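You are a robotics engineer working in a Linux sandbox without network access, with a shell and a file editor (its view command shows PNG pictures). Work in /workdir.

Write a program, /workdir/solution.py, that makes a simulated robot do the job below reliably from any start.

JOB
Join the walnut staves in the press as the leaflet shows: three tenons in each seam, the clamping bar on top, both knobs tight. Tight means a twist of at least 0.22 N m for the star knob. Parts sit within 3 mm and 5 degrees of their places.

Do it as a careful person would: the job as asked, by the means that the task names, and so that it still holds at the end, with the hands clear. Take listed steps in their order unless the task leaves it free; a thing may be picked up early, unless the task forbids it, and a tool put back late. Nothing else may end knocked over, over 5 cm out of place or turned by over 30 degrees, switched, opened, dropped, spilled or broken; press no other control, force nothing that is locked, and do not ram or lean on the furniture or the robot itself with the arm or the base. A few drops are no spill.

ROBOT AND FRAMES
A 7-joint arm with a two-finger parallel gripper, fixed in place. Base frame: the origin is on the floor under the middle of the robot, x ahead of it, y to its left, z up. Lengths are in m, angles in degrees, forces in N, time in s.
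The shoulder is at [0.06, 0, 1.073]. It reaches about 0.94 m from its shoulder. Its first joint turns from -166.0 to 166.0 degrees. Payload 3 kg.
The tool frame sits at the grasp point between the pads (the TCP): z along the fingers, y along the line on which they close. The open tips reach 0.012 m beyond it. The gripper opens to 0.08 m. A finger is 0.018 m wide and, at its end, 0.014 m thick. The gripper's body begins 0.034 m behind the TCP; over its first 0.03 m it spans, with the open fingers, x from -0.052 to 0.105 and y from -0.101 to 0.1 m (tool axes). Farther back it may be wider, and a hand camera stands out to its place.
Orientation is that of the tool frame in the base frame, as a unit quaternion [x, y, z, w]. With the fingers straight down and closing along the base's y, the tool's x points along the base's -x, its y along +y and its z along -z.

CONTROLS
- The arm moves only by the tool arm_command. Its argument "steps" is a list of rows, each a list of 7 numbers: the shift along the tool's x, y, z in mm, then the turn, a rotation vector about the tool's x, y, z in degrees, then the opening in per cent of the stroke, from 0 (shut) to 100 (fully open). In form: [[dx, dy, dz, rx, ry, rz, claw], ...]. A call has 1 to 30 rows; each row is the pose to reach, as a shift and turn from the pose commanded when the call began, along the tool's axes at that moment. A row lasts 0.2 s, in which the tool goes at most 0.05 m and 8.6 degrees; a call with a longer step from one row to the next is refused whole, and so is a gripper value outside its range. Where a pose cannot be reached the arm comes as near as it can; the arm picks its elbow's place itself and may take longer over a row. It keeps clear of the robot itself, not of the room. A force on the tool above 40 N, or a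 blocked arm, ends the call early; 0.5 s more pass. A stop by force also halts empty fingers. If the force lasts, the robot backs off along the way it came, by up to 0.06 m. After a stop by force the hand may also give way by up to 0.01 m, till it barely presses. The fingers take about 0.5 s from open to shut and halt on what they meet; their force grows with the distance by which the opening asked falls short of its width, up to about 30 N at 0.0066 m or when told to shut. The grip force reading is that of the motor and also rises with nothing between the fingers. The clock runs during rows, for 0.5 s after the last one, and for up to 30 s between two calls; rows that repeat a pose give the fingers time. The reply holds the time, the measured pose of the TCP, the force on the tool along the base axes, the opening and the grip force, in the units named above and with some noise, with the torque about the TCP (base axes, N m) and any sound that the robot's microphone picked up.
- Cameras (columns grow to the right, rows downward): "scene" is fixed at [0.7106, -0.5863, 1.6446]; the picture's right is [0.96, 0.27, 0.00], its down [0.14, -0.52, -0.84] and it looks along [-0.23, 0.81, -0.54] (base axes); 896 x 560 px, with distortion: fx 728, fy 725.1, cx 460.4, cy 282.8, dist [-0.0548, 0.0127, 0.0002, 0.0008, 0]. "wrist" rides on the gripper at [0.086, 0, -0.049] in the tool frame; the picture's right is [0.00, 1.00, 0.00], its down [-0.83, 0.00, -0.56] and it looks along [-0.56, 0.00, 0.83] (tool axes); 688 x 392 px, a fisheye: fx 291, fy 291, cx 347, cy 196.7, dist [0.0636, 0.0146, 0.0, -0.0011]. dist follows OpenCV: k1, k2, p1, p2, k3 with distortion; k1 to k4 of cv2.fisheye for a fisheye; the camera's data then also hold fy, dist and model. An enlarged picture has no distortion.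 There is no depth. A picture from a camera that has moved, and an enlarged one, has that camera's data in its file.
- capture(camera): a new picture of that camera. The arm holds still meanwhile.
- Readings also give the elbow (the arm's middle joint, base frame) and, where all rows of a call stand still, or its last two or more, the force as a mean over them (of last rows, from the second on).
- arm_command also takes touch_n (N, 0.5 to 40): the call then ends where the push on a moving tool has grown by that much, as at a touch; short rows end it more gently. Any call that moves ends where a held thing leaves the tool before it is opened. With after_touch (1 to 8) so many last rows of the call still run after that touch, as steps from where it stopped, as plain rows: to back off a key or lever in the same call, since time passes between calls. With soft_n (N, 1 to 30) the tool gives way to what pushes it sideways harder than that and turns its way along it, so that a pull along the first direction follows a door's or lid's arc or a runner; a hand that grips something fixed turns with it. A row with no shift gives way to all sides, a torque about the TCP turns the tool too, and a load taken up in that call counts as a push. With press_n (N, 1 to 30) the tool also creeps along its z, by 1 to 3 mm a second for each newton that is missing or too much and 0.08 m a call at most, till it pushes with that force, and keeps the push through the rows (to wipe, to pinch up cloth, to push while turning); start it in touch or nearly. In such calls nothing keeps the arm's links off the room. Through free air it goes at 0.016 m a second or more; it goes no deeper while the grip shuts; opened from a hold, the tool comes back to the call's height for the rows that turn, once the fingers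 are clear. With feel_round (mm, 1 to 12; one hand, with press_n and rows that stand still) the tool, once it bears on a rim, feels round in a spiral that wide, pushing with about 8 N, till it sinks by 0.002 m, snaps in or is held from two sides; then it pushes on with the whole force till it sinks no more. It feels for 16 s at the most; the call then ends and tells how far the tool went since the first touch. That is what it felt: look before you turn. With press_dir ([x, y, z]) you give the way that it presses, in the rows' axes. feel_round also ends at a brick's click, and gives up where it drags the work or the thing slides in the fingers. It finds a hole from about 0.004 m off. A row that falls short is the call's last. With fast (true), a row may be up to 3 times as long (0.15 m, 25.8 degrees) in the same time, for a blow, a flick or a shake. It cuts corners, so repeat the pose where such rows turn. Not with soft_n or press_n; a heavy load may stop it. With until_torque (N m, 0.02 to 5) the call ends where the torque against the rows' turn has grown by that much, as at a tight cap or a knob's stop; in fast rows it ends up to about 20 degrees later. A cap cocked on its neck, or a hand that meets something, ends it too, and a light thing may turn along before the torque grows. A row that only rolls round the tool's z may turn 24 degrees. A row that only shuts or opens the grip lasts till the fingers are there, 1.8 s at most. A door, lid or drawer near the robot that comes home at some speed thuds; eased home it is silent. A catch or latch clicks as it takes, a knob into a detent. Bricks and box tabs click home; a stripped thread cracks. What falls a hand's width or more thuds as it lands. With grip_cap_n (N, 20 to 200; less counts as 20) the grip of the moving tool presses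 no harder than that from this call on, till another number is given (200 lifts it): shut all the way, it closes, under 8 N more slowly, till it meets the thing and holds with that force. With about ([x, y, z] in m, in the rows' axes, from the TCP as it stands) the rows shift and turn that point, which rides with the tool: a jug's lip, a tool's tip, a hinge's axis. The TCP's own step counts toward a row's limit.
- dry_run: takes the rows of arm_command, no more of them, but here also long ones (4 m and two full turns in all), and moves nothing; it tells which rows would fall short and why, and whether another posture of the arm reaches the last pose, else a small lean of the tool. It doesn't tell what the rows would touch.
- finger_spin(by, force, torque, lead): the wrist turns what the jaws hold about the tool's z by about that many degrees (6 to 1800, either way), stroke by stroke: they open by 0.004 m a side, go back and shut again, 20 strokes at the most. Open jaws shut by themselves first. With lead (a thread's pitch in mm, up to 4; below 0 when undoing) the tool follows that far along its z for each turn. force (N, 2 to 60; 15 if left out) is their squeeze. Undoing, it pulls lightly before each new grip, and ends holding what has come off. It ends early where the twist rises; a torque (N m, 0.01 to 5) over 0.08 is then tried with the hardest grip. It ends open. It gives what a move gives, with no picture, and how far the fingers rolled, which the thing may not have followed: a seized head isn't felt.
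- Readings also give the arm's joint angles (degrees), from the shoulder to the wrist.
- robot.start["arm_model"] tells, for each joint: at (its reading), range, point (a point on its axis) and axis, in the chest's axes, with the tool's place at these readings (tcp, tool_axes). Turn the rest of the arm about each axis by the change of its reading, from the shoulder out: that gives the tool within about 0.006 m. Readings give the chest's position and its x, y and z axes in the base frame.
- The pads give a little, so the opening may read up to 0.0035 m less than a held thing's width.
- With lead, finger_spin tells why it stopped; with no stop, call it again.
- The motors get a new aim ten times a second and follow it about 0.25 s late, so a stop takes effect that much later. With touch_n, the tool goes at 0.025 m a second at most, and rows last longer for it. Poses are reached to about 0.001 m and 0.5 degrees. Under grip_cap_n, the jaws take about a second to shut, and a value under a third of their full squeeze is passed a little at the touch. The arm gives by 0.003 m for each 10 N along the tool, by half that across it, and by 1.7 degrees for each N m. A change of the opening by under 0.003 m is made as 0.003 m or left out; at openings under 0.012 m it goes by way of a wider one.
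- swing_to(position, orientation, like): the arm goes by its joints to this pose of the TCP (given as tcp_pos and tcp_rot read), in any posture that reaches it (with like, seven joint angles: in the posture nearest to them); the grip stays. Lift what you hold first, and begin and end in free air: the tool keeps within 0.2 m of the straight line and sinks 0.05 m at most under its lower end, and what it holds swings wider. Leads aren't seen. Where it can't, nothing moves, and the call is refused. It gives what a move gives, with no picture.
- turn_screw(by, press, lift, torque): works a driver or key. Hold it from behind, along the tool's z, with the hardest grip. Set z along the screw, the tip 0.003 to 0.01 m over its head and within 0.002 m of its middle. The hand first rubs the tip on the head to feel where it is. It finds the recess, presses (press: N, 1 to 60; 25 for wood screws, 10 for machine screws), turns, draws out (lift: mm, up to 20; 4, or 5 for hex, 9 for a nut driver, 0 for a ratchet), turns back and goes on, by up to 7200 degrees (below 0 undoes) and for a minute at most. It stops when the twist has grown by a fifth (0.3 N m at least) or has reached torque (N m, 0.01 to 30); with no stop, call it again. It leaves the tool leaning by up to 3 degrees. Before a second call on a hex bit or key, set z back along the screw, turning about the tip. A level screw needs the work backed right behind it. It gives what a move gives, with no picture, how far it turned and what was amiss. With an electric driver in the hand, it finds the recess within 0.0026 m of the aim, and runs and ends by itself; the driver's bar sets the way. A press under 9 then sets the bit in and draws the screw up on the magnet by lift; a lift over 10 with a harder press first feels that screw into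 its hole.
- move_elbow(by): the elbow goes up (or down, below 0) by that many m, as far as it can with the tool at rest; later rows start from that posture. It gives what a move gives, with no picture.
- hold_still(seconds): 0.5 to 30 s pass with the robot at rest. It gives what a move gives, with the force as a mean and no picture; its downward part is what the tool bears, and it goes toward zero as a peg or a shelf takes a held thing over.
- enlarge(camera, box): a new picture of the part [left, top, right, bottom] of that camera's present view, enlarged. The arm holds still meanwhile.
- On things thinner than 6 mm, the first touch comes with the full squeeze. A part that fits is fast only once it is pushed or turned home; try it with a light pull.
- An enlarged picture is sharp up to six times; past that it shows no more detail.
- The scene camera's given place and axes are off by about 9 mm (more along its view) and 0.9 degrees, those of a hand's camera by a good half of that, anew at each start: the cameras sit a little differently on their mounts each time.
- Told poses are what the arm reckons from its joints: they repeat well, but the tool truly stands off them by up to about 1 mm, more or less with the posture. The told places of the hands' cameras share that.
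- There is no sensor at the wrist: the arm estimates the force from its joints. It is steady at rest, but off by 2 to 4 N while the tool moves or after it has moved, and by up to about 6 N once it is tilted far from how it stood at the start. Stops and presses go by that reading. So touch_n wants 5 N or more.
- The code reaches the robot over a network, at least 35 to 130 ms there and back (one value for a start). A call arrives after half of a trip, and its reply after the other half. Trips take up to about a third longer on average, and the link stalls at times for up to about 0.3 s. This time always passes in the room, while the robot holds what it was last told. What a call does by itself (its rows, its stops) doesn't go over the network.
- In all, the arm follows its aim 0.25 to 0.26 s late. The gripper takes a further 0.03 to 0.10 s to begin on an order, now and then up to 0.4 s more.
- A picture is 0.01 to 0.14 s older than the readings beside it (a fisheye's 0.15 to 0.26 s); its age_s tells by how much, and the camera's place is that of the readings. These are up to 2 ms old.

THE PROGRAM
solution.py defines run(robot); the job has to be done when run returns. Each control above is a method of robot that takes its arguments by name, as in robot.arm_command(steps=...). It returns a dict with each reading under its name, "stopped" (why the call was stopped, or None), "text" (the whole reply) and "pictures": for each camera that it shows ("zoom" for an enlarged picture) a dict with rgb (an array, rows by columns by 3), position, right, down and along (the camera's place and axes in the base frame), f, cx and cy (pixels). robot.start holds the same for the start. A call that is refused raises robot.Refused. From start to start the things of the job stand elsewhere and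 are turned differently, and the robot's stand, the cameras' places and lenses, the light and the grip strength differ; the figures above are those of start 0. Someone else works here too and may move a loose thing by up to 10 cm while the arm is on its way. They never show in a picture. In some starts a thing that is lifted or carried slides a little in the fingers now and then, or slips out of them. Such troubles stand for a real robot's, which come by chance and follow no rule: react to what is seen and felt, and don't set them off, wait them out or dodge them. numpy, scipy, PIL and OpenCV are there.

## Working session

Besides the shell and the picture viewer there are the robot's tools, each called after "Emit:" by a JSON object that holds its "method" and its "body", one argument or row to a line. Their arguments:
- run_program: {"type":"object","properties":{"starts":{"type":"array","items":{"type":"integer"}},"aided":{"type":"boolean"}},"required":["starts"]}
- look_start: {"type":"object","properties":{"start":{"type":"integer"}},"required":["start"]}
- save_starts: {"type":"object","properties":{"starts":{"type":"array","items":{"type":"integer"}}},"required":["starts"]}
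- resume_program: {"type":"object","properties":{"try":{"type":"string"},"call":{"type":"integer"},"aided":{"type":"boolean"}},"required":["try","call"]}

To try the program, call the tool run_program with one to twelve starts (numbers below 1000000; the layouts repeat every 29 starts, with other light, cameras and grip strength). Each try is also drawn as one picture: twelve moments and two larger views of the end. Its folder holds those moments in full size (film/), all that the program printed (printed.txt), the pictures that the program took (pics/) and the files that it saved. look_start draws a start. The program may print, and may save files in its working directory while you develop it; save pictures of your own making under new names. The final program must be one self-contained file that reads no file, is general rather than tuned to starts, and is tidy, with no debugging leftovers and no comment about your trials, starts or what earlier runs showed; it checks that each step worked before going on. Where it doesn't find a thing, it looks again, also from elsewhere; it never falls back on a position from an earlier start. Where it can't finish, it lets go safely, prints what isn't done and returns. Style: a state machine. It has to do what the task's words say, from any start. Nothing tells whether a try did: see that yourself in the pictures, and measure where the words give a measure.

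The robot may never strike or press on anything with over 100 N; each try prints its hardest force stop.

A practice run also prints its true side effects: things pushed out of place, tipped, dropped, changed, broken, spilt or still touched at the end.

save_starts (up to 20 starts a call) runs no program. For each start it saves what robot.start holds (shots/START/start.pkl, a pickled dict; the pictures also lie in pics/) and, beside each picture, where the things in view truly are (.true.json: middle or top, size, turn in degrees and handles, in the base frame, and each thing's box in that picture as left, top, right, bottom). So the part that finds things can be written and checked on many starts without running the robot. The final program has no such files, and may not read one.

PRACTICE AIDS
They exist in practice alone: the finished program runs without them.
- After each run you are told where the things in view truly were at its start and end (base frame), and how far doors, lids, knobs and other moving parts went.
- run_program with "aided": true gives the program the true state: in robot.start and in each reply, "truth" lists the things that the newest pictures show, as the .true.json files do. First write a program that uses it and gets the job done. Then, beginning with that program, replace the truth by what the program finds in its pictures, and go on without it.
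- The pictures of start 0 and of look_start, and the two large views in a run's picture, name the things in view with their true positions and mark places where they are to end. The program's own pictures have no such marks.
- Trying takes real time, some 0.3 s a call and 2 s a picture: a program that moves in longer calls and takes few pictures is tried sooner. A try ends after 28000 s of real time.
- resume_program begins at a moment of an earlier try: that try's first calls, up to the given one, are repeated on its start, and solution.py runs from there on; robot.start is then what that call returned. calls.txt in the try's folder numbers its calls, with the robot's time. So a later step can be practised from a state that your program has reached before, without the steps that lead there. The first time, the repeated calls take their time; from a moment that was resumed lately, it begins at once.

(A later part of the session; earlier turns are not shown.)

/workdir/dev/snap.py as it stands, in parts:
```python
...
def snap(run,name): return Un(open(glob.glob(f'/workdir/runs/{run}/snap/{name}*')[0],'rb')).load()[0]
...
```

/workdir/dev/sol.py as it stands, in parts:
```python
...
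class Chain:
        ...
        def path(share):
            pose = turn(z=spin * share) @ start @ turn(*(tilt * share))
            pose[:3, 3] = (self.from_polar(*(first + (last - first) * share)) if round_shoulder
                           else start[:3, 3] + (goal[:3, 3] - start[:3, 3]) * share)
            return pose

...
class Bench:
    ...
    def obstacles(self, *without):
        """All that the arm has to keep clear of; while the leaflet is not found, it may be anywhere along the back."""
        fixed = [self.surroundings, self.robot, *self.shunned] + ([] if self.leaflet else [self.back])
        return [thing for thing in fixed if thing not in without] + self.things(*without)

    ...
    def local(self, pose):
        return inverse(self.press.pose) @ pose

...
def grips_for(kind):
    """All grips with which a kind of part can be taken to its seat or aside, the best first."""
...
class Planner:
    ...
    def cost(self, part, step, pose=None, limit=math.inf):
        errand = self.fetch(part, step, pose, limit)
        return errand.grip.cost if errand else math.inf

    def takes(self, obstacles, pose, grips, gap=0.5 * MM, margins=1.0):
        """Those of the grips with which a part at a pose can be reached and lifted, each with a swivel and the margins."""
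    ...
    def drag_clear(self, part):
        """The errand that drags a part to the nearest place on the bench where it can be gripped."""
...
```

```bash
cd /workdir; cat src/45_room.py src/25_parts.py | head -220; cat > /tmp/a.py <<'E'
import sys; sys.path.insert(0,'/workdir/dev')
from snap import *
import time
job=snap('040_start164','58_choose')
P,B=job.planner,job.bench
bar=[p for p in B.loose if p.kind is BAR][0]
print(B.local(bar.pose).round(3))
t=time.time()
print('cost',P.cost(bar,BAR_STEP),time.time()-t)
for m in (1.0,LAST_RESORT):
    tk=list(itertools.islice(P.takes(B.obstacles(bar),bar.pose,grips_for(BAR),margins=m),5))
    print(m,[(round(g.cost,1),g.firm,s) for g,s,_ in tk],time.time()-t)
print(P.drag_clear(bar),time.time()-t)
E
python3 /tmp/a.py
```

```text
# ---------------------------------------------------------------- keeping clear

HAND_MARGIN, LIMB_MARGIN = 3 * MM, 8 * MM
SWIVELS = (0.0, 25.0, -25.0, 50.0, -50.0, 70.0, -70.0)


class Blocks:
    """Boxes at any angle, made from pairs of a pose and boxes (low, high) in its frame."""

    def __init__(self, placed):
        self.centre = np.vstack([apply(pose, boxes.mean(axis=1)) for pose, boxes in placed])
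        self.half = np.vstack([(boxes[:, 1] - boxes[:, 0]) / 2 for _, boxes in placed])
        self.axes = np.vstack([np.tile(pose[:3, :3], (len(boxes), 1, 1)) for pose, boxes in placed])

    def gaps_to_points(self, points):
        """For each point, the distance to the nearest box."""
        local = np.einsum("mki,nmk->nmi", self.axes, points[:, None] - self.centre)
        return np.linalg.norm(np.maximum(np.abs(local) - self.half, 0), axis=2).min(axis=1)

    def gaps_to_boxes(self, pose, boxes):
        """For each box in the pose's frame, the gap to the nearest box along the best separating axis."""
        mine, theirs = (boxes[:, 1] - boxes[:, 0])[:, None] / 2, self.half
        turned = pose[:3, :3].T @ self.axes
        size = np.abs(turned)
        apart = apply(inverse(pose), self.centre) - boxes.mean(axis=1)[:, None]
        my_faces = np.abs(apart) - mine - np.einsum("mij,mj->mi", size, theirs)
        their_faces = np.abs(np.einsum("nmi,mij->nmj", apart, turned)) - theirs - np.einsum("ni,mij->nmj", mine[:, 0], size)
        one, two = [1, 2, 0], [2, 0, 1]
        edges = (np.abs(apart[..., two, None] * turned[:, one] - apart[..., one, None] * turned[:, two])
                 - mine[..., one, None] * size[:, two] - mine[..., two, None] * size[:, one]
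                 - theirs[:, None, one] * size[..., two] - theirs[:, None, two] * size[..., one])
        length = np.sqrt(np.maximum(1 - turned ** 2, 0))
        edges = np.where(length > 0.05, edges / np.maximum(length, 0.05), -1.0)
        return np.maximum(np.maximum(my_faces, their_faces).max(axis=2), edges.max(axis=(2, 3))).min(axis=1)


class Room:
    """Tells whether the arm, with what it holds, keeps clear of some bodies, by a share of the usual margins.

    Leeway lets the joints come nearer to their stops, so that a plan stays feasible while it is carried out.
    """

    def __init__(self, chain, bodies, margins=1.0, leeway=0.0):
        self.chain, self.leeway = chain, leeway
        self.hand_margin, self.limb_margin = margins * HAND_MARGIN, margins * LIMB_MARGIN
        self.blocks = Blocks([(body.pose, body.shape.bulk) for body in bodies])

    def joints(self, tool, swivel):
        return self.chain.solve(tool, swivel, self.leeway)

    def hand_gap(self, tool, opening):
        """The room that is left round the hand; the fingers need less of it than its body."""
        gaps = self.blocks.gaps_to_boxes(tool, np.vstack([hand_blocks(opening), HAND_EXTRAS]))
        return min(gaps[1:-len(HAND_EXTRAS)].min(), min(gaps[0], *gaps[-len(HAND_EXTRAS):]) - self.hand_margin)

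    def body_gap(self, pose, shape):
        return self.blocks.gaps_to_boxes(pose, shape.bulk).min()

    def limb_gap(self, joints):
        """The room that is left round the wrist and the forearm; negative for a pose out of reach, which has no joints."""
        if joints is None:
            return -1.0
        balls = self.chain.limbs(joints)
        return (self.blocks.gaps_to_points(balls[:, :3]) - balls[:, 3]).min() - self.limb_margin

    def fits_hand(self, tool, opening, load, gap):
        return self.hand_gap(tool, opening) >= gap and (load is None or self.body_gap(tool @ load.pose, load.shape) >= gap)

    def fits_posture(self, joints, opening, load, gap):
        return self.fits_hand(self.chain.place(joints)[0], opening, load, gap) and self.limb_gap(joints) >= gap

    def swivel_for(self, tools, opening, load=None, gap=0.5 * MM, swivels=SWIVELS):
        """A swivel with which all the tool poses are in reach and leave the gap (one, or one for each); else None."""
        tests = list(zip(tools, np.broadcast_to(gap, len(tools))))
        if all(self.fits_hand(tool, opening, load, gap) for tool, gap in tests):
            for swivel in swivels:
                if all(self.limb_gap(self.joints(tool, swivel)) >= min(gap, 5 * MM) for tool, gap in tests):
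                    return swivel
        return None

    def admits(self, tools, opening, load=None, gap=0.5 * MM, swivel=0.0):
        return self.swivel_for(tools, opening, load, gap, (swivel,)) is not None
# ---------------------------------------------------------------- the kit's measures

TABLE = 0.740
STAVE_LENGTH, STAVE_THICKNESS, STAVE_HEIGHT = 300 * MM, 24 * MM, 56 * MM
MORTISE_PITCH, MORTISE_LENGTH, MORTISE_WIDTH = 100 * MM, 23.2 * MM, 8.2 * MM
TENON_WIDTH, TENON_THICKNESS, TENON_LENGTH, TENON_CHAMFER = 21.35 * MM, 8 * MM, 40 * MM, 1.3 * MM
TENON_OUT = 19.2 * MM
RACK_LENGTH, RACK_WIDTH, RACK_HEIGHT = 127.6 * MM, 139.6 * MM, 24 * MM
RACK_PITCH_X, RACK_PITCH_Y, RACK_TENON_TOP = 41.75 * MM, 47.7 * MM, 28 * MM
BAR_LENGTH, BAR_WIDTH, BAR_HEIGHT, BAR_HOLE = 390 * MM, 32.1 * MM, 22 * MM, 5 * MM
PRESS_LENGTH, PRESS_WIDTH, PRESS_HEIGHT = 409.4 * MM, 100 * MM, 18 * MM
CHEEK_FROM, CHEEK_TO, CHEEK_INNER, CHEEK_OUTER, CHEEK_HEIGHT = 70 * MM, 120 * MM, 12.3 * MM, 34.35 * MM, 20.2 * MM
STOP_INNER, STOP_OUTER, STOP_SIDE, STOP_HEIGHT = 150.6 * MM, 163.6 * MM, 20 * MM, 12.1 * MM
SCREW_X, SCREW_Y, SCREW_HEAD = 187.9 * MM, 34.9 * MM, 4.05 * MM
ROD_PLACE, ROD_RADIUS, ROD_HEIGHT, ROD_TIP = 174 * MM, 3.95 * MM, 260.5 * MM, 2.95 * MM
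KNOB_MEAN, KNOB_LOBE, KNOB_CHAMFER = 18.4 * MM, 2.33 * MM, 1.3 * MM
KNOB_HEIGHT, KNOB_STAR, KNOB_HOLE, KNOB_BOSS = 23 * MM, 13.1 * MM, 4.25 * MM, 10 * MM
LEAFLET_WIDTH, LEAFLET_HEIGHT, LEAFLET_GRID, LEAFLET_RISE = 420 * MM, 299 * MM, 271 * MM, 60.0


def stave_shape(above, below):
    """A stave with mortises in its top, its underside or both. A part's frame lies in the middle of its top, x along it."""
    shape = Shape()
    shape.beam(STAVE_LENGTH, STAVE_THICKNESS, STAVE_HEIGHT)
    for z, face in [(0, UP)] * above + [(-STAVE_HEIGHT, -UP)] * below:
        for place in (-MORTISE_PITCH, 0, MORTISE_PITCH):
            shape.loop(stadium(MORTISE_LENGTH, MORTISE_WIDTH, 7, place), z, face, tag="mortise")
    return shape


def bar_shape():
    shape = Shape()
    shape.beam(BAR_LENGTH, BAR_WIDTH, BAR_HEIGHT, bevel=0.2 * MM)
    for place in (-ROD_PLACE, ROD_PLACE):
        shape.loop(circle(BAR_HOLE, 20, place), 0, UP, tag="end")
    return shape


def tenon_shape():
    shape = Shape()
    radius, half, cut = TENON_THICKNESS / 2, (TENON_WIDTH - TENON_THICKNESS) / 2, TENON_CHAMFER
    for z, way in ((0, 1), (-TENON_LENGTH, -1)):
        shape.loop(stadium(TENON_WIDTH - 2 * cut, TENON_THICKNESS - 2 * cut, 9), z, way * UP, wall=way, tag="end")
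        shape.loop(stadium(TENON_WIDTH, TENON_THICKNESS, 9), z - way * cut, None, wall=way, tag="end")
    for side in (1, -1):
        shape.column(side * half, 0, -TENON_LENGTH + cut, -cut, radius, 1.5 * MM, outward=(side, 0, 0))
    shape.solid((-half - 0.7 * radius, -0.7 * radius, -TENON_LENGTH), (half + 0.7 * radius, 0.7 * radius, 0), cut / 2)
    shape.solid((-half, -radius, cut - TENON_LENGTH), (half, radius, -cut))
    return shape


def rack_shape():
    shape = Shape()
    x, y = RACK_LENGTH / 2, RACK_WIDTH / 2
    shape.box((-x, -y, -RACK_HEIGHT), (x, y, 0), 3 * MM, foot=0.5, bevel=0.2 * MM)
    return shape


RACK_SLOTS = [shift(i * RACK_PITCH_X, j * RACK_PITCH_Y, RACK_TENON_TOP) for i in (-1, 0, 1) for j in (-1, 0, 1)]


def press_shape():
    """The press's frame lies in the middle of its bed, where the first stave stands."""
    shape = Shape()
    x, y = PRESS_LENGTH / 2, PRESS_WIDTH / 2
    shape.box((-x, -y, 0.8 * MM - PRESS_HEIGHT), (x, y, 0), 4 * MM, foot=0.5, bevel=0.2 * MM)
    for end in (1, -1):
        blocks = [((STOP_INNER, -STOP_SIDE, 0), (STOP_OUTER, STOP_SIDE, STOP_HEIGHT))]
        for side in (1, -1):
            blocks.append(((CHEEK_FROM, side * CHEEK_INNER, 0), (CHEEK_TO, side * CHEEK_OUTER, CHEEK_HEIGHT)))
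            shape.loop(circle(SCREW_HEAD, 12, end * SCREW_X, side * SCREW_Y), 0.3 * MM, UP)
        for block in np.array(blocks) * [end, 1, 1]:
            shape.box(block.min(axis=0), block.max(axis=0), 4 * MM, weight=0.5, tag="block")
        rod, top = end * ROD_PLACE, ROD_HEIGHT - ROD_RADIUS + ROD_TIP
        shape.column(rod, 0, 15 * MM, top - 40 * MM, ROD_RADIUS, 8 * MM, weight=0.5, tag="rod")
        shape.column(rod, 0, top - 40 * MM, top, ROD_RADIUS, 2 * MM, tag="rod")
        shape.loop(circle(ROD_TIP, 20, rod), ROD_HEIGHT, UP, tag="tip")
        shape.solid((rod - 2.8 * MM, -2.8 * MM, 0), (rod + 2.8 * MM, 2.8 * MM, top))
    is_rod = shape.solids[:, 1, 2] > ROD_HEIGHT / 2
    shape.bulk = shape.solids + np.where(is_rod, 1.5 * MM, 0.3 * MM)[:, None, None] * [[-1], [1]]
    return shape


def leaflet_shape():
    """The leaning board with its printed grid. Its frame lies in the middle of its foot, with y up the page."""
    shape = Shape()
    x, y, rim = LEAFLET_WIDTH / 2, LEAFLET_HEIGHT, 7 * MM
    for across in (-x, x):
        shape.line((across, 0, 0), (across, y, 0), UP, UP, 5 * MM)
    for up in (0, y):
        shape.line((-x, up, 0), (x, up, 0), UP, UP, 5 * MM)
    for across in np.linspace(rim - x, x - rim, 5)[1:-1]:
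        shape.line((across, rim, 0), (across, LEAFLET_GRID, 0), UP, UP, 8 * MM, weight=0.6)
    for up in np.linspace(rim, LEAFLET_GRID, 4)[1:]:
        shape.line((rim - x, up, 0), (x - rim, up, 0), UP, UP, 8 * MM, weight=0.6)
    shape.solid((-x, 0, -4 * MM), (x, y, -1 * MM))
    shape.bulk = np.array([[(-x - 3 * MM, 0, -0.12), (x + 3 * MM, y, 3 * MM)]])
    return shape


def knob_shape():
    """A lobe points along x."""
    shape = Shape()
    angle = (np.arange(72) + 0.5) * 2 * np.pi / 72
    radius = KNOB_MEAN + KNOB_LOBE * np.cos(6 * angle)
    ray = np.column_stack([np.cos(angle), np.sin(angle)])
    for z, way in ((0, 1), (-KNOB_STAR, -1)):
        shape.loop(ray * (radius - KNOB_CHAMFER)[:, None], z, way * UP, wall=way, weight=0.6)
        shape.loop(ray * radius[:, None], z - way * KNOB_CHAMFER, None, wall=way, weight=0.6)
    shape.loop(circle(KNOB_HOLE, 24), 0, UP, weight=2.0, tag="hole")
    for radius in (KNOB_HOLE, KNOB_BOSS):
        shape.loop(circle(radius, 24), -KNOB_HEIGHT, -UP)
    for x, y in ((14 * MM, 6 * MM), (11 * MM, 14 * MM)):
        shape.solid((-x, -y, -KNOB_STAR), (x, y, 0))
    shape.solid((-7 * MM, -7 * MM, -KNOB_HEIGHT), (7 * MM, 7 * MM, -KNOB_STAR))
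    return shape


def hand_blocks(opening):
    """Boxes in the tool frame around the hand's body and its fingers."""
    gap = opening / 2
    boxes = [((-0.022, -0.103, -0.105), (0.022, 0.103, -0.034))]
    for side in (1, -1):
        for inner, outer, front, back in ((-0.0006, 0.015, 0.012, -0.011), (0.005, 0.023, -0.009, -0.022),
                                          (0.012, 0.029, -0.020, -0.034)):
            y = sorted([side * (gap + inner), side * (gap + outer)])
            boxes.append(((-0.010, y[0], back), (0.010, y[1], front)))
    return np.array(boxes)


HAND_EXTRAS = np.array([((0.066, -0.018, -0.080), (0.112, 0.018, -0.034)),      # the camera
                        ((0.020, -0.010, -0.110), (0.080, 0.010, -0.060)),      # its stalk
                        ((-0.052, -0.018, -0.100), (-0.020, 0.018, -0.045)),    # the box opposite
                        ((-0.030, -0.116, -0.150), (0.030, 0.116, -0.065))])    # cable and buttons
[[-1.    -0.01   0.001  0.001]
 [ 0.01  -1.    -0.002  0.07 ]
 [ 0.001 -0.002  1.     0.004]
 [ 0.     0.     0.     1.   ]]
cost inf 2.1429030895233154
1.0 [] 4.226694345474243
0.3 [] 6.318276882171631
None 7.555761098861694
```

View /workdir/runs/040_start164/film.png

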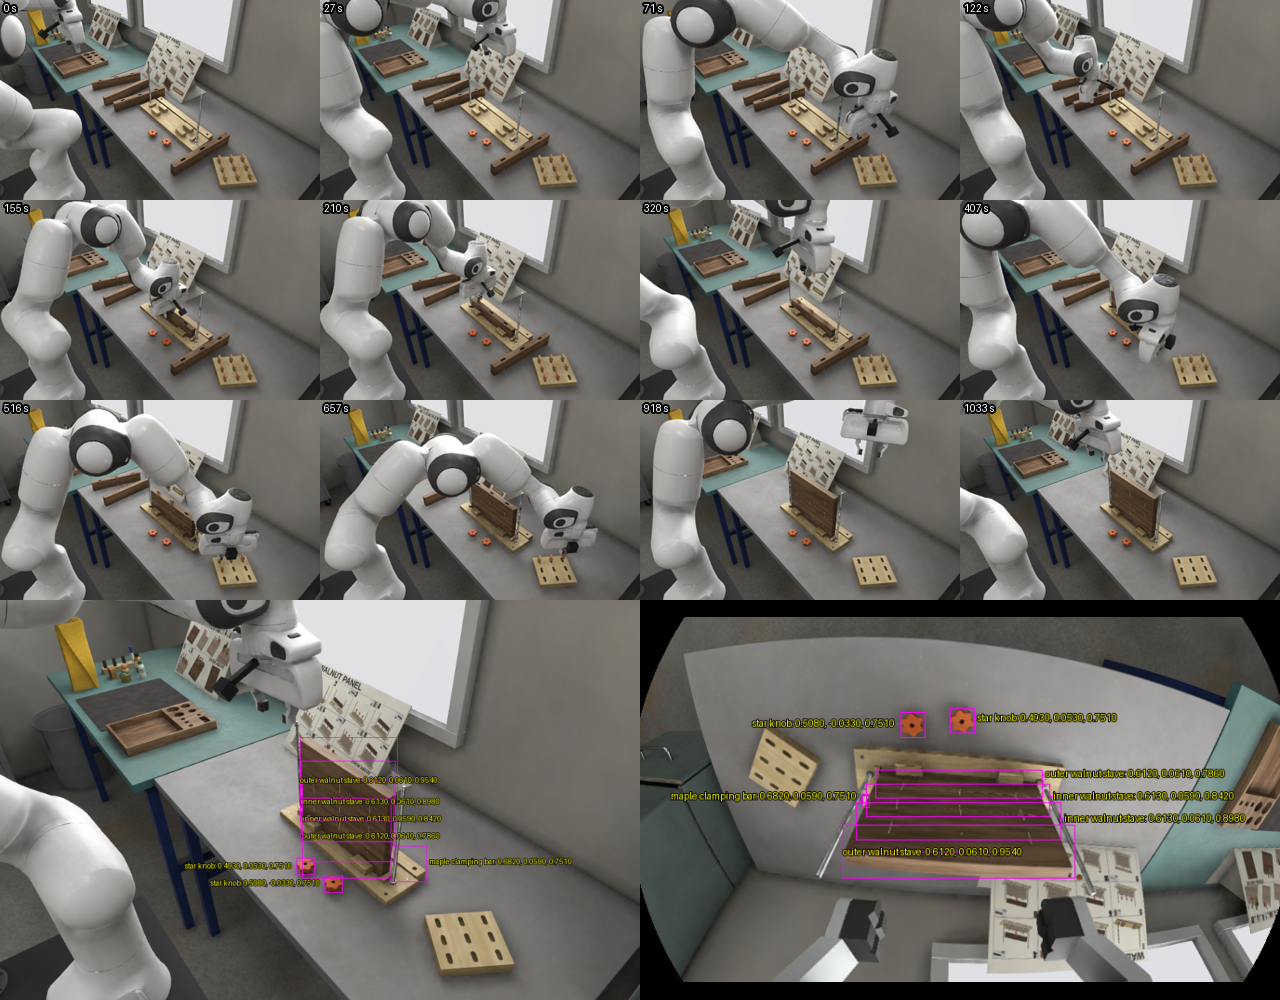

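```bash
cd /workdir; ls runs | grep -E "start(19|48|77|106|135|164)$"; for r in $(ls runs | grep -E "start(19|48|77|106|135)$"); do echo $r; W=200 dev/lg $r 0 999 "stock bar|errand.* bar" 2>/dev/null| head -4; done; cat dev/t_plan.py | head -60
```

```text
008_start19
018_start48
022_start48
027_start106
040_start164
008_start19
018_start48
[37 49s] stock bar [1.1 69.8 3.7 0.1 -0.1 179.5] 0.98
[324 745s] stock bar [1.2 69.9 3.5 0.1 -0.1 179.5] 0.94
[347 792s] stock bar [1 70.2 3.3 0.1 -0.1 179.6] 0.95
[369 838s] stock bar [1 70.1 3.5 0 -0.1 179.5] 0.94
022_start48
[75 106s] stock bar [0.9 70.3 3.6 0 -0.1 179.3] 0.98
[176 345s] stock bar [0.8 70.3 3.3 -0.1 -0.1 179.2] 0.98
[228 435s] stock bar [0.8 70.2 3.3 -0.2 -0.1 179.3] 0.98
027_start106
[39 55s] stock bar [1.9 69.6 4.6 0.2 -0.2 179.6] 0.89
[56 95s] errand slide bar Face at [1.9 69.6 4.6 0.2 -0.2 179.6] lean0 o0 slant0 l0 sw0 m1.0 cost6.5 -> [11.9 87 4 0.1 0 179.6]
[65 128s] errand carry bar Face at [11.7 87.8 3.8 0.1 0 179.5] lean0 o0 slant0 l0 sw0 m1.0 cost1.0 -> [159.3 189.6 3.8 0 0 0]
[169 351s] stock bar [159 189.4 4 0.1 0 0.1] 0.97
from dbg import *
import time
from types import SimpleNamespace as NS
L=pickle.load(open('dev/layouts.pkl','rb'))
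def world(s,rng=None):
    P,T=L[s]; st=pickle.load(open(f'shots/{s}/start.pkl','rb')); ch=Chain(st)
    b=Bench(Body(press_shape(),P.copy()),ch.shoulder)
    b.leaflet=Body(leaflet_shape(),P@shift(0.06 if s==9 else -0.36,-0.009)@LEAFLET_LINE)
    ten=[t for t in T if 'tenon' in t['name']]; c=np.mean([t['centre'] for t in ten],0)
    b.rack=Part(RACK,upright(*c[:2],TABLE+RACK_HEIGHT,ten[0]['yaw'])); b.loose=[Part(TENON,b.rack.pose@k) for k in RACK_SLOTS]
    outer=[FIRST_STAVE,LAST_STAVE]
    for t in T:
        n=t['name']
        if 'tenon' in n: continue
        k=outer.pop(0) if 'outer' in n else INNER_STAVE if 'inner' in n else BAR if 'bar' in n else KNOB
        b.loose.append(Part(k,upright(*t['centre'][:2],TABLE+k.height,t['yaw'])))
    return ch,b
def describe(e,b):
    g=e.grip; tw=twist_of(inverse(turn(z=yaw_of(g.hold))@FINGERS_DOWN)@g.hold)
    d=f"{e.part.kind.name[:5]}"
    x=[f'o{g.hold[0,3]*1000:.0f}'*bool(g.hold[0,3]),f'p{tw[4]:.0f}'*bool(abs(tw[4])>1),f'l{twist_of(g.lean)[3]:.0f}'*bool(abs(twist_of(g.lean)[3])>1),f'd{-g.hold[2,3]*1000:.0f}'*bool(abs(-g.hold[2,3]-GRIP_DEPTHS[e.part.kind][0])>1e-6)]
    d+=''.join(x)+'k'*bool(abs(g.width-GRIP_WIDTH[e.part.kind])>1e-4)+f's{e.swivel:.0f}'*bool(e.swivel)
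    if e.way!=SEAT:
        a,c=b.local(e.part.pose),b.local(e.goal); d='['+d+' '+e.way+f" {a[0,3]:.2f},{a[1,3]:.2f}>{c[0,3]:.2f},{c[1,3]:.2f},{yaw_of(c):.0f}]"
    return d
def simulate(ch,b,routes=True,hook=None):
    pl=Planner(ch,b); out=[]; tool=b.press.pose@shift(0,0,0.35)@FINGERS_DOWN; t0=time.time(); rows=0; sw=0
    for n in range(30):
        if len(b.built)==len(STEPS): break
        if hook: hook(b,n)
        e=pl.next_errand()
        if not e: out.append('STUCK at '+STEPS[len(b.built)][0].name); break
        d=describe(e,b); part=e.part; k=part.kind
        r=pl.route(NS(pose=tool,swivel=sw,opening=e.grip.opening,width=0),raised(e.grip.on(part.pose),LOOK_HEIGHT[k]),e.swivel); d+='' if r else ' NOROUTE'; d+='j'*bool(r and r.postures)
        b.loose.remove(part); tool=raised(e.grip.on(part.pose),0.035); part.pose=inverse(e.grip.hold); b.held=part; sw=e.swivel
        if e.way not in (SLIDE,DRAG):
            way=e.way; r=pl.delivery(e,NS(pose=tool,swivel=e.swivel,opening=0,width=e.grip.width)); sw=r.swivel; d+=' CHANGED'*(way!=e.way)
            rows+=len(r.poses); z=r.hub[2,3]; d+='H'*bool(not k.is_long and z>TABLE+0.12); d+='J'*bool(len(r.postures)); y=min([b.local(p)[1,3] for p in r.poses]+[0]); d+=f'y{y*100:.0f}'*bool(y<-0.18)
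        b.held=None; part.pose=e.goal; (b.built if e.way==SEAT else b.loose).append(part); tool=raised(e.goal@e.grip.hold,LOOK_HEIGHT[k])
        if d!='tenon': out.append(d)
    return ' '.join(out)+f' ({time.time()-t0:.0f}s, {rows} rows)'
if __name__=='__main__':
    for s in (map(int,sys.argv[1:]) if sys.argv[1:] else range(29)):
        print(s,simulate(*world(s)),flush=True)
```

```bash
cd /workdir; python3 dev/t_plan.py 19; grep -n "^GRIP_DEPTHS" -A1 runs/027_start106/solution.py dev/src_v*/65_grips.py | cut -c1-200; W=220 dev/lg 027_start106 56 75; sed -n 1,258p src/40_arm.py
```

```text
19 [baro-36p-8l-13d-4 carry 0.00,0.07>0.12,0.19,0] firsto-18y-21 tenons25 tenons25 innero-18 inner last  bars-25 knob knob (15s, 438 rows)
dev/src_v3/65_grips.py:4:GRIP_DEPTHS = {**dict.fromkeys(STAVES, (0.016, 0.008, 0.002)), TENON: (0.004, 0.001), BAR: (0.007, 0.002, -0.004, -0.008),
dev/src_v3/65_grips.py-5-               KNOB: (0.004, -0.001)}
--
dev/src_v4/65_grips.py:4:GRIP_DEPTHS = {**dict.fromkeys(STAVES, (0.016, 0.008, 0.002)), TENON: (0.004, 0.001), BAR: (0.007, 0.002, -0.004, -0.008),
dev/src_v4/65_grips.py-5-               KNOB: (0.004, -0.001)}
--
dev/src_v5/65_grips.py:4:GRIP_DEPTHS = {**dict.fromkeys(STAVES, (0.016, 0.008, 0.002)), TENON: (0.004, 0.001), BAR: (0.007, 0.002, -0.004, -0.008),
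dev/src_v5/65_grips.py-5-               KNOB: (0.004, -0.001)}
--
dev/src_v6/65_grips.py:4:GRIP_DEPTHS = {**dict.fromkeys(STAVES, (0.016, 0.008, 0.002)), TENON: (0.004, 0.001), BAR: (0.007, 0.002, -0.004, -0.008),
dev/src_v6/65_grips.py-5-               KNOB: (0.004, -0.001)}
--
dev/src_v7/65_grips.py:4:GRIP_DEPTHS = {**dict.fromkeys(STAVES, (0.016, 0.008, 0.002)), TENON: (0.004, 0.001), BAR: (0.007, 0.002, -0.004, -0.008),
dev/src_v7/65_grips.py-5-               KNOB: (0.004, -0.001)}
[56 95s] rack [375.4 5 6.6 0 0 145.6] [(0.82), (0.94), (0.97), (0.83), (0.89), (0.88), (0.79), (0.85), (0.94)]
[56 95s] cpu 7s
[56 95s] choose
[56 95s] errand slide bar Face at [1.9 69.6 4.6 0.2 -0.2 179.6] lean0 o0 slant0 l0 sw0 m1.0 cost6.5 -> [11.9 87 4 0.1 0 179.6]
[56 95s] cpu 10s
[56 95s] approach
[60 114s] confirm True [-3 69.6 5.4 0.1 -0.2 179.5] 1.0
[60 114s] grasp
[61 120s] touch [-0.5 0.2 -0.2 -0.3 -0.1 -0.1] F [-0.8, -0.5, 0.7] w 0.0385
[62 121s] slide
[63 124s] touch [0.3 0.7 -1.4 -0.3 0 0.1] F [0.3, 0.4, 2.4] w 0.0315
[65 128s] choose
[65 128s] errand carry bar Face at [11.7 87.8 3.8 0.1 0 179.5] lean0 o0 slant0 l0 sw0 m1.0 cost1.0 -> [159.3 189.6 3.8 0 0 0]
[65 128s] approach
[68 134s] confirm True [12.5 87.8 4.5 -0.1 0 179.4] 1.0
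[68 134s] grasp
[69 140s] touch [0 0.7 -0.1 -0.2 -0.3 0.3] F [0.1, 0.1, 0.4] w 0.0385
[70 142s] lift
[71 143s] check_load
[72 143s] load True [-0.01 0.34 -1.66 -0.12 -0.17 0.14] [1 62] w 0.032
[72 143s] carry
[72 143s] deliver carry [159.3 189.6 3.8 0 0 0] lean 0 slant 0 sw 0.0 miny -135.0
# ---------------------------------------------------------------- the arm


class Trouble(Exception):
    """A step did not work out; the state machine decides what follows."""


STRIDE, TOUCH_STRIDE, CREEP_STRIDE, TURN_STRIDE = 44 * MM, 5 * MM, 1.2 * MM, 7.6
LEEWAY = 3.0

# Up to a hub; on through poses of the tool, with the elbow up, or through postures; down to the goal with a swivel.
Route = collections.namedtuple("Route", "hub poses postures goal swivel")


def paced(path, stride):
    """Poses along a path (a function of 0 to 1), at most a stride apart, that start and end gently."""
    shares = np.linspace(0, 1, 13)
    marks = [path(share) for share in shares]
    steps = np.array([twist_of(inverse(a) @ b) for a, b in zip(marks, marks[1:])])
    cost = np.maximum(np.linalg.norm(steps[:, :3], axis=1) / stride, np.linalg.norm(steps[:, 3:], axis=1) / TURN_STRIDE)
    spent = np.r_[0, np.cumsum(cost + 1e-6)]
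    for count in itertools.count(1):
        pace = np.minimum(1, (np.minimum(np.arange(count), np.arange(count)[::-1]) + 0.8) / 2.4)
        if pace.sum() >= spent[-1]:
            return [path(share) for share in np.interp(np.cumsum(pace) / pace.sum() * spent[-1], spent, shares)]


def straight(start, goal, stride=STRIDE):
    twist = twist_of(inverse(start) @ goal)
    return paced(lambda share: start @ from_twist(twist * share), stride)


class Chain:
    """The arm's kinematics, for postures with the elbow up. The swivel, the third joint's angle, sets it aside."""

    LIMIT_MARGIN = np.array([5, 5, 5, 1.5, 5, 5, 4])
    LEAST_BEND = 46.0
    FREE = [0, 1, 3, 4, 5, 6]

    def __init__(self, start):
        model = start["arm_model"]
        chest = shift(*start["chest position"])
        chest[:3, :3] = np.array(start["chest axes"]).T
        self.at = np.array(model["at"], float)
        self.low, self.high = np.array(model["range"], float).T + [self.LIMIT_MARGIN, -self.LIMIT_MARGIN]
        self.low[3] = self.LEAST_BEND
        self.point = apply(chest, model["point"])
        self.axis = unit(model["axis"]) @ chest[:3, :3].T
        tool = shift(*model["tcp"])
        tool[:3, :3] = Rotation.from_matrix(np.array(model["tool_axes"]).T).as_matrix()
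        self.tool = chest @ tool
        self.shoulder = self.point[0]

    def place(self, joints):
        """The tool's pose, and each joint's point and axis."""
        turns = Rotation.from_rotvec(self.axis * (joints - self.at)[:, None], degrees=True).as_matrix()
        pose, points, axes = np.eye(4), np.zeros((7, 3)), np.zeros((7, 3))
        for k in range(7):
            points[k], axes[k] = pose[:3, :3] @ self.point[k] + pose[:3, 3], pose[:3, :3] @ self.axis[k]
            link = np.eye(4)
            link[:3, :3], link[:3, 3] = turns[k], self.point[k] - turns[k] @ self.point[k]
            pose = pose @ link
        return pose @ self.tool, points, axes

    def polar(self, point):
        """A point's bearing from the shoulder, its distance from it on the level, and its height."""
        x, y = point[:2] - self.shoulder[:2]
        return np.array([math.degrees(math.atan2(y, x)), math.hypot(x, y), point[2]])

    def from_polar(self, bearing, distance, height):
        return np.array([self.shoulder[0] + distance * math.cos(math.radians(bearing)),
                         self.shoulder[1] + distance * math.sin(math.radians(bearing)), height])

    def may_reach(self, pose):
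        """A quick test of the wrist's distance from the shoulder."""
        crown = pose[:3, 3] - 0.21 * pose[:3, 2] - self.shoulder
        along = crown @ pose[:3, 2]
        return math.hypot(*crown[:2]) > 0.15 and math.hypot(math.sqrt(crown @ crown - along ** 2) - 0.088, along) < 0.715

    def solve(self, pose, swivel=0.0, leeway=0.0):
        """The joint angles for a tool pose, or None if it is out of comfortable reach."""
        roll, low, high = self.roll(pose), self.low - leeway, self.high + np.minimum(leeway, self.LIMIT_MARGIN)
        if not (self.may_reach(pose) and low[6] + 6 < roll < high[6] - 6):
            return None
        bearing, distance, _ = self.polar(pose[:3, 3] - 0.21 * pose[:3, 2])
        joints = np.array([bearing - 0.7 * swivel, 150 * (distance - 0.5), swivel, 205 - 165 * distance, 0, 55, roll])
        for _ in range(14):
            tool, points, axes = self.place(joints)
            error = np.r_[pose[:3, 3] - tool[:3, 3], 0.3 * Rotation.from_matrix(pose[:3, :3] @ tool[:3, :3].T).as_rotvec()]
            if np.linalg.norm(error) < 1 * MM:
                wrist_may_flip = abs(joints[4]) > 70 and joints[5] < 15
                return joints if np.all((joints >= low) & (joints <= high)) and not wrist_may_flip else None
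            slope = np.hstack([np.cross(axes, tool[:3, 3] - points), 0.3 * axes])[self.FREE]
            step = np.degrees(np.linalg.solve(slope @ slope.T + 1e-4 * np.eye(6), slope @ error))
            joints[self.FREE] += step * min(1.0, 25 / np.abs(step).max())
        return None

    def roll(self, pose):
        """Roughly the angle of the last joint at a tool pose."""
        return wrap(self.polar(pose[:3, 3] - 0.21 * pose[:3, 2])[0] - heading_of(pose) + 225) - 45

    def sweep(self, start, goal, round_shoulder=False):
        """A way on which the hand turns in the sense that its last joint allows."""
        first, last = self.polar(start[:3, 3]), self.polar(goal[:3, 3])
        estimate = last[0] - first[0] - (self.roll(goal) - self.roll(start))
        spin = estimate + wrap(heading_of(goal) - heading_of(start) - estimate)
        tilt = twist_of(inverse(start) @ turn(z=-spin) @ goal)[3:]

        def path(share):
            pose = turn(z=spin * share) @ start @ turn(*(tilt * share))
            pose[:3, 3] = (self.from_polar(*(first + (last - first) * share)) if round_shoulder
                           else start[:3, 3] + (goal[:3, 3] - start[:3, 3]) * share)
            return pose

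        return paced(path, STRIDE)

    def limbs(self, joints):
        """Balls (x, y, z, radius) that fill the wrist and the forearm."""
        tool, points, axes = self.place(joints)
        elbow, wrist, sideways = points[3], points[5], axes[5]
        flange, crown = apply(tool, [(0, 0, -0.13), (0, 0, -0.25)])
        capsules = [(flange, crown, 0.047), ((flange + 2 * crown) / 3, wrist, 0.052),
                    (wrist, wrist + 0.085 * sideways, 0.055),
                    (wrist + 0.08 * sideways, wrist - 0.22 * axes[4] + 0.03 * sideways, 0.045),
                    (wrist - 0.22 * axes[4], elbow, 0.065)]
        return np.vstack([np.column_stack([np.linspace(start, end, 6), np.full(6, radius)]) for start, end, radius in capsules])


class Arm:
    """Moves the tool to poses of the base frame and keeps the newest readings."""

    FULL_OPENING = 0.08
    ROWS = 30
    SWIVEL_LEAD = 1.05

    def __init__(self, robot):
        self.robot = robot
        self.chain = Chain(robot.start)
        self.note(robot.start)
        self.opening, self.swivel = self.width, 0.0

    def note(self, reply):
        self.pose = shift(*reply["tcp_pos"])
        self.pose[:3, :3] = Rotation.from_quat(reply["tcp_rot"]).as_matrix()
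        self.joints = np.array(reply["joint angles"], float)
        self.width, self.moment = reply["width"], np.array(reply["moment"], float)
        self.stopped = reply["stopped"] or next((name for name in reply if name.startswith("out of reach")), None)

    def command(self, moves, **options):
        """One call, through poses given in the tool's frame as it stands."""
        claw = 100 * min(max(self.opening / self.FULL_OPENING, 0.0), 1.0)
        rows = [[*(twist[:3] / MM), *twist[3:], claw] for twist in map(twist_of, moves)]
        self.note(self.robot.arm_command(steps=np.round(rows, 3).tolist(), **options))

    def follow(self, poses, rest=0, **options):
        """Goes through the poses, one to a row, and rests for some rows. Tells whether it came to the end."""
        poses = [self.pose, *poses, *poses[-1:] * rest]
        while len(poses) > 1:
            back = inverse(poses[0])
            moves = [back @ pose for pose in poses[1:self.ROWS + 1]]
            moves = list(itertools.takewhile(lambda move: np.trace(move[:3, :3]) > -0.9, moves))
            self.command(moves, **options)
            if self.stopped:
                return False
            poses = poses[len(moves):]
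        return True

    def move(self, *goals, rest=0, stride=STRIDE):
        """Straight moves through free air."""
        legs = zip([self.pose, *goals], goals)
        self.run_freely([pose for start, goal in legs for pose in straight(start, goal, stride)], rest)

    def touch(self, *goals, force=8.0, last_stride=TOUCH_STRIDE):
        """Slow straight moves that end at a touch. Tells how far from the last goal the tool has stayed."""
        legs = zip([self.pose, *goals], goals, [TOUCH_STRIDE] * (len(goals) - 1) + [last_stride])
        self.follow([pose for leg in legs for pose in straight(*leg)], rest=2, touch_n=force)
        return np.linalg.norm(self.pose[:3, 3] - goals[-1][:3, 3])

    def feel_down(self, over, level, depth):
        """Comes down by way of one pose to another, and creeps on below that till it touches. Tells how far it stays above."""
        self.touch(over, raised(level, depth), raised(level, -depth), force=6.0, last_stride=CREEP_STRIDE)
        return self.pose[2, 3] - level[2, 3]

    def own(self, way):
        """A direction of the base frame along the tool's axes."""
        return (way @ self.pose[:3, :3]).tolist()

    def press(self, force, way, rows=5, **options):
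        """Pushes with a force along a direction of the base frame."""
        self.command([np.eye(4)] * rows, press_n=force, press_dir=self.own(way), **options)

    def roll(self, angle, **options):
        """Turns the hand about its own axis. Tells whether it came to the end."""
        angles = np.linspace(0, angle, 1 + math.ceil(abs(angle) / 23))[1:]
        return self.follow([self.pose @ turn(z=part) for part in angles], **options)

    def twist_after(self, angle):
        """Rolls the hand by a small angle; gives the torque that then stands against a forward roll."""
        self.command([turn(z=angle)] * 3)
        return -self.moment @ self.pose[:3, 2]

    def travel(self, route):
        if not route:
            raise Trouble("there is no free way for the hand")
        if self.swivel:
            self.climb(route.hub, self.swivel)
            if route.poses:
                self.set_elbow(0.0)
        self.run_freely([*straight(self.pose, route.hub), *route.poses])
        for joints in route.postures:
            self.swing(self.chain.place(joints)[0], joints)
        self.climb(route.goal, route.swivel, rest=3)

    def swing(self, pose, joints):
        self.note(self.robot.swing_to(position=pose[:3, 3].tolist(), like=joints.tolist(),
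                                      orientation=Rotation.from_matrix(pose[:3, :3]).as_quat().tolist()))

    def climb(self, goal, swivel, rest=0):
        """Goes straight to a goal. An elbow that is set aside drifts back meanwhile, so it is set anew on the way."""
        start = self.pose
        way = twist_of(inverse(start) @ goal)
        pieces = 1 + int(np.linalg.norm(way[:3]) / 0.07) * bool(swivel)
        self.set_elbow(swivel)
        for piece in range(1, pieces + 1):
            self.move(start @ from_twist(way * piece / pieces), rest=rest * (piece == pieces))
            if swivel:
                self.set_elbow(swivel)

    def set_elbow(self, swivel):
        """Brings the elbow to where the planner reckons with it, in steps so small that the tool stays."""
        self.swivel, chain, pose = swivel, self.chain, self.pose
        swivel *= self.SWIVEL_LEAD
        joints = chain.solve(pose, swivel, LEEWAY)
        if joints is None or np.linalg.norm(chain.place(joints)[1][3] - chain.place(self.joints)[1][3]) < 0.025:
            return
        stray = np.linalg.norm(chain.place((joints + self.joints) / 2)[0][:3, 3] - pose[:3, 3])
        for step in np.linspace(self.joints[2], swivel, 1 + math.ceil(math.sqrt(stray / 0.005)))[1:]:
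            like = chain.solve(pose, step, LEEWAY)
            if like is not None:
                self.swing(pose, like)

    def unwind(self):
        """Rolls the hand back if its joint has come to a stop, and fetches the elbow, which strays when that happens."""
        if not self.chain.low[6] + 3 < self.joints[6] < self.chain.high[6] - 3:
            self.roll(math.copysign(60, -self.joints[6]), touch_n=8.0)
            self.set_elbow(self.swivel)

    def run_freely(self, poses, rest=0):
        if not self.follow(poses, rest):
            raise Trouble(f"the arm was stopped: {self.stopped}")

    def rest(self, rows=2):
        if rows:
            self.command([np.eye(4)] * rows)

    def set_opening(self, opening, rows=2):
        self.opening = opening
        self.rest(rows)
```

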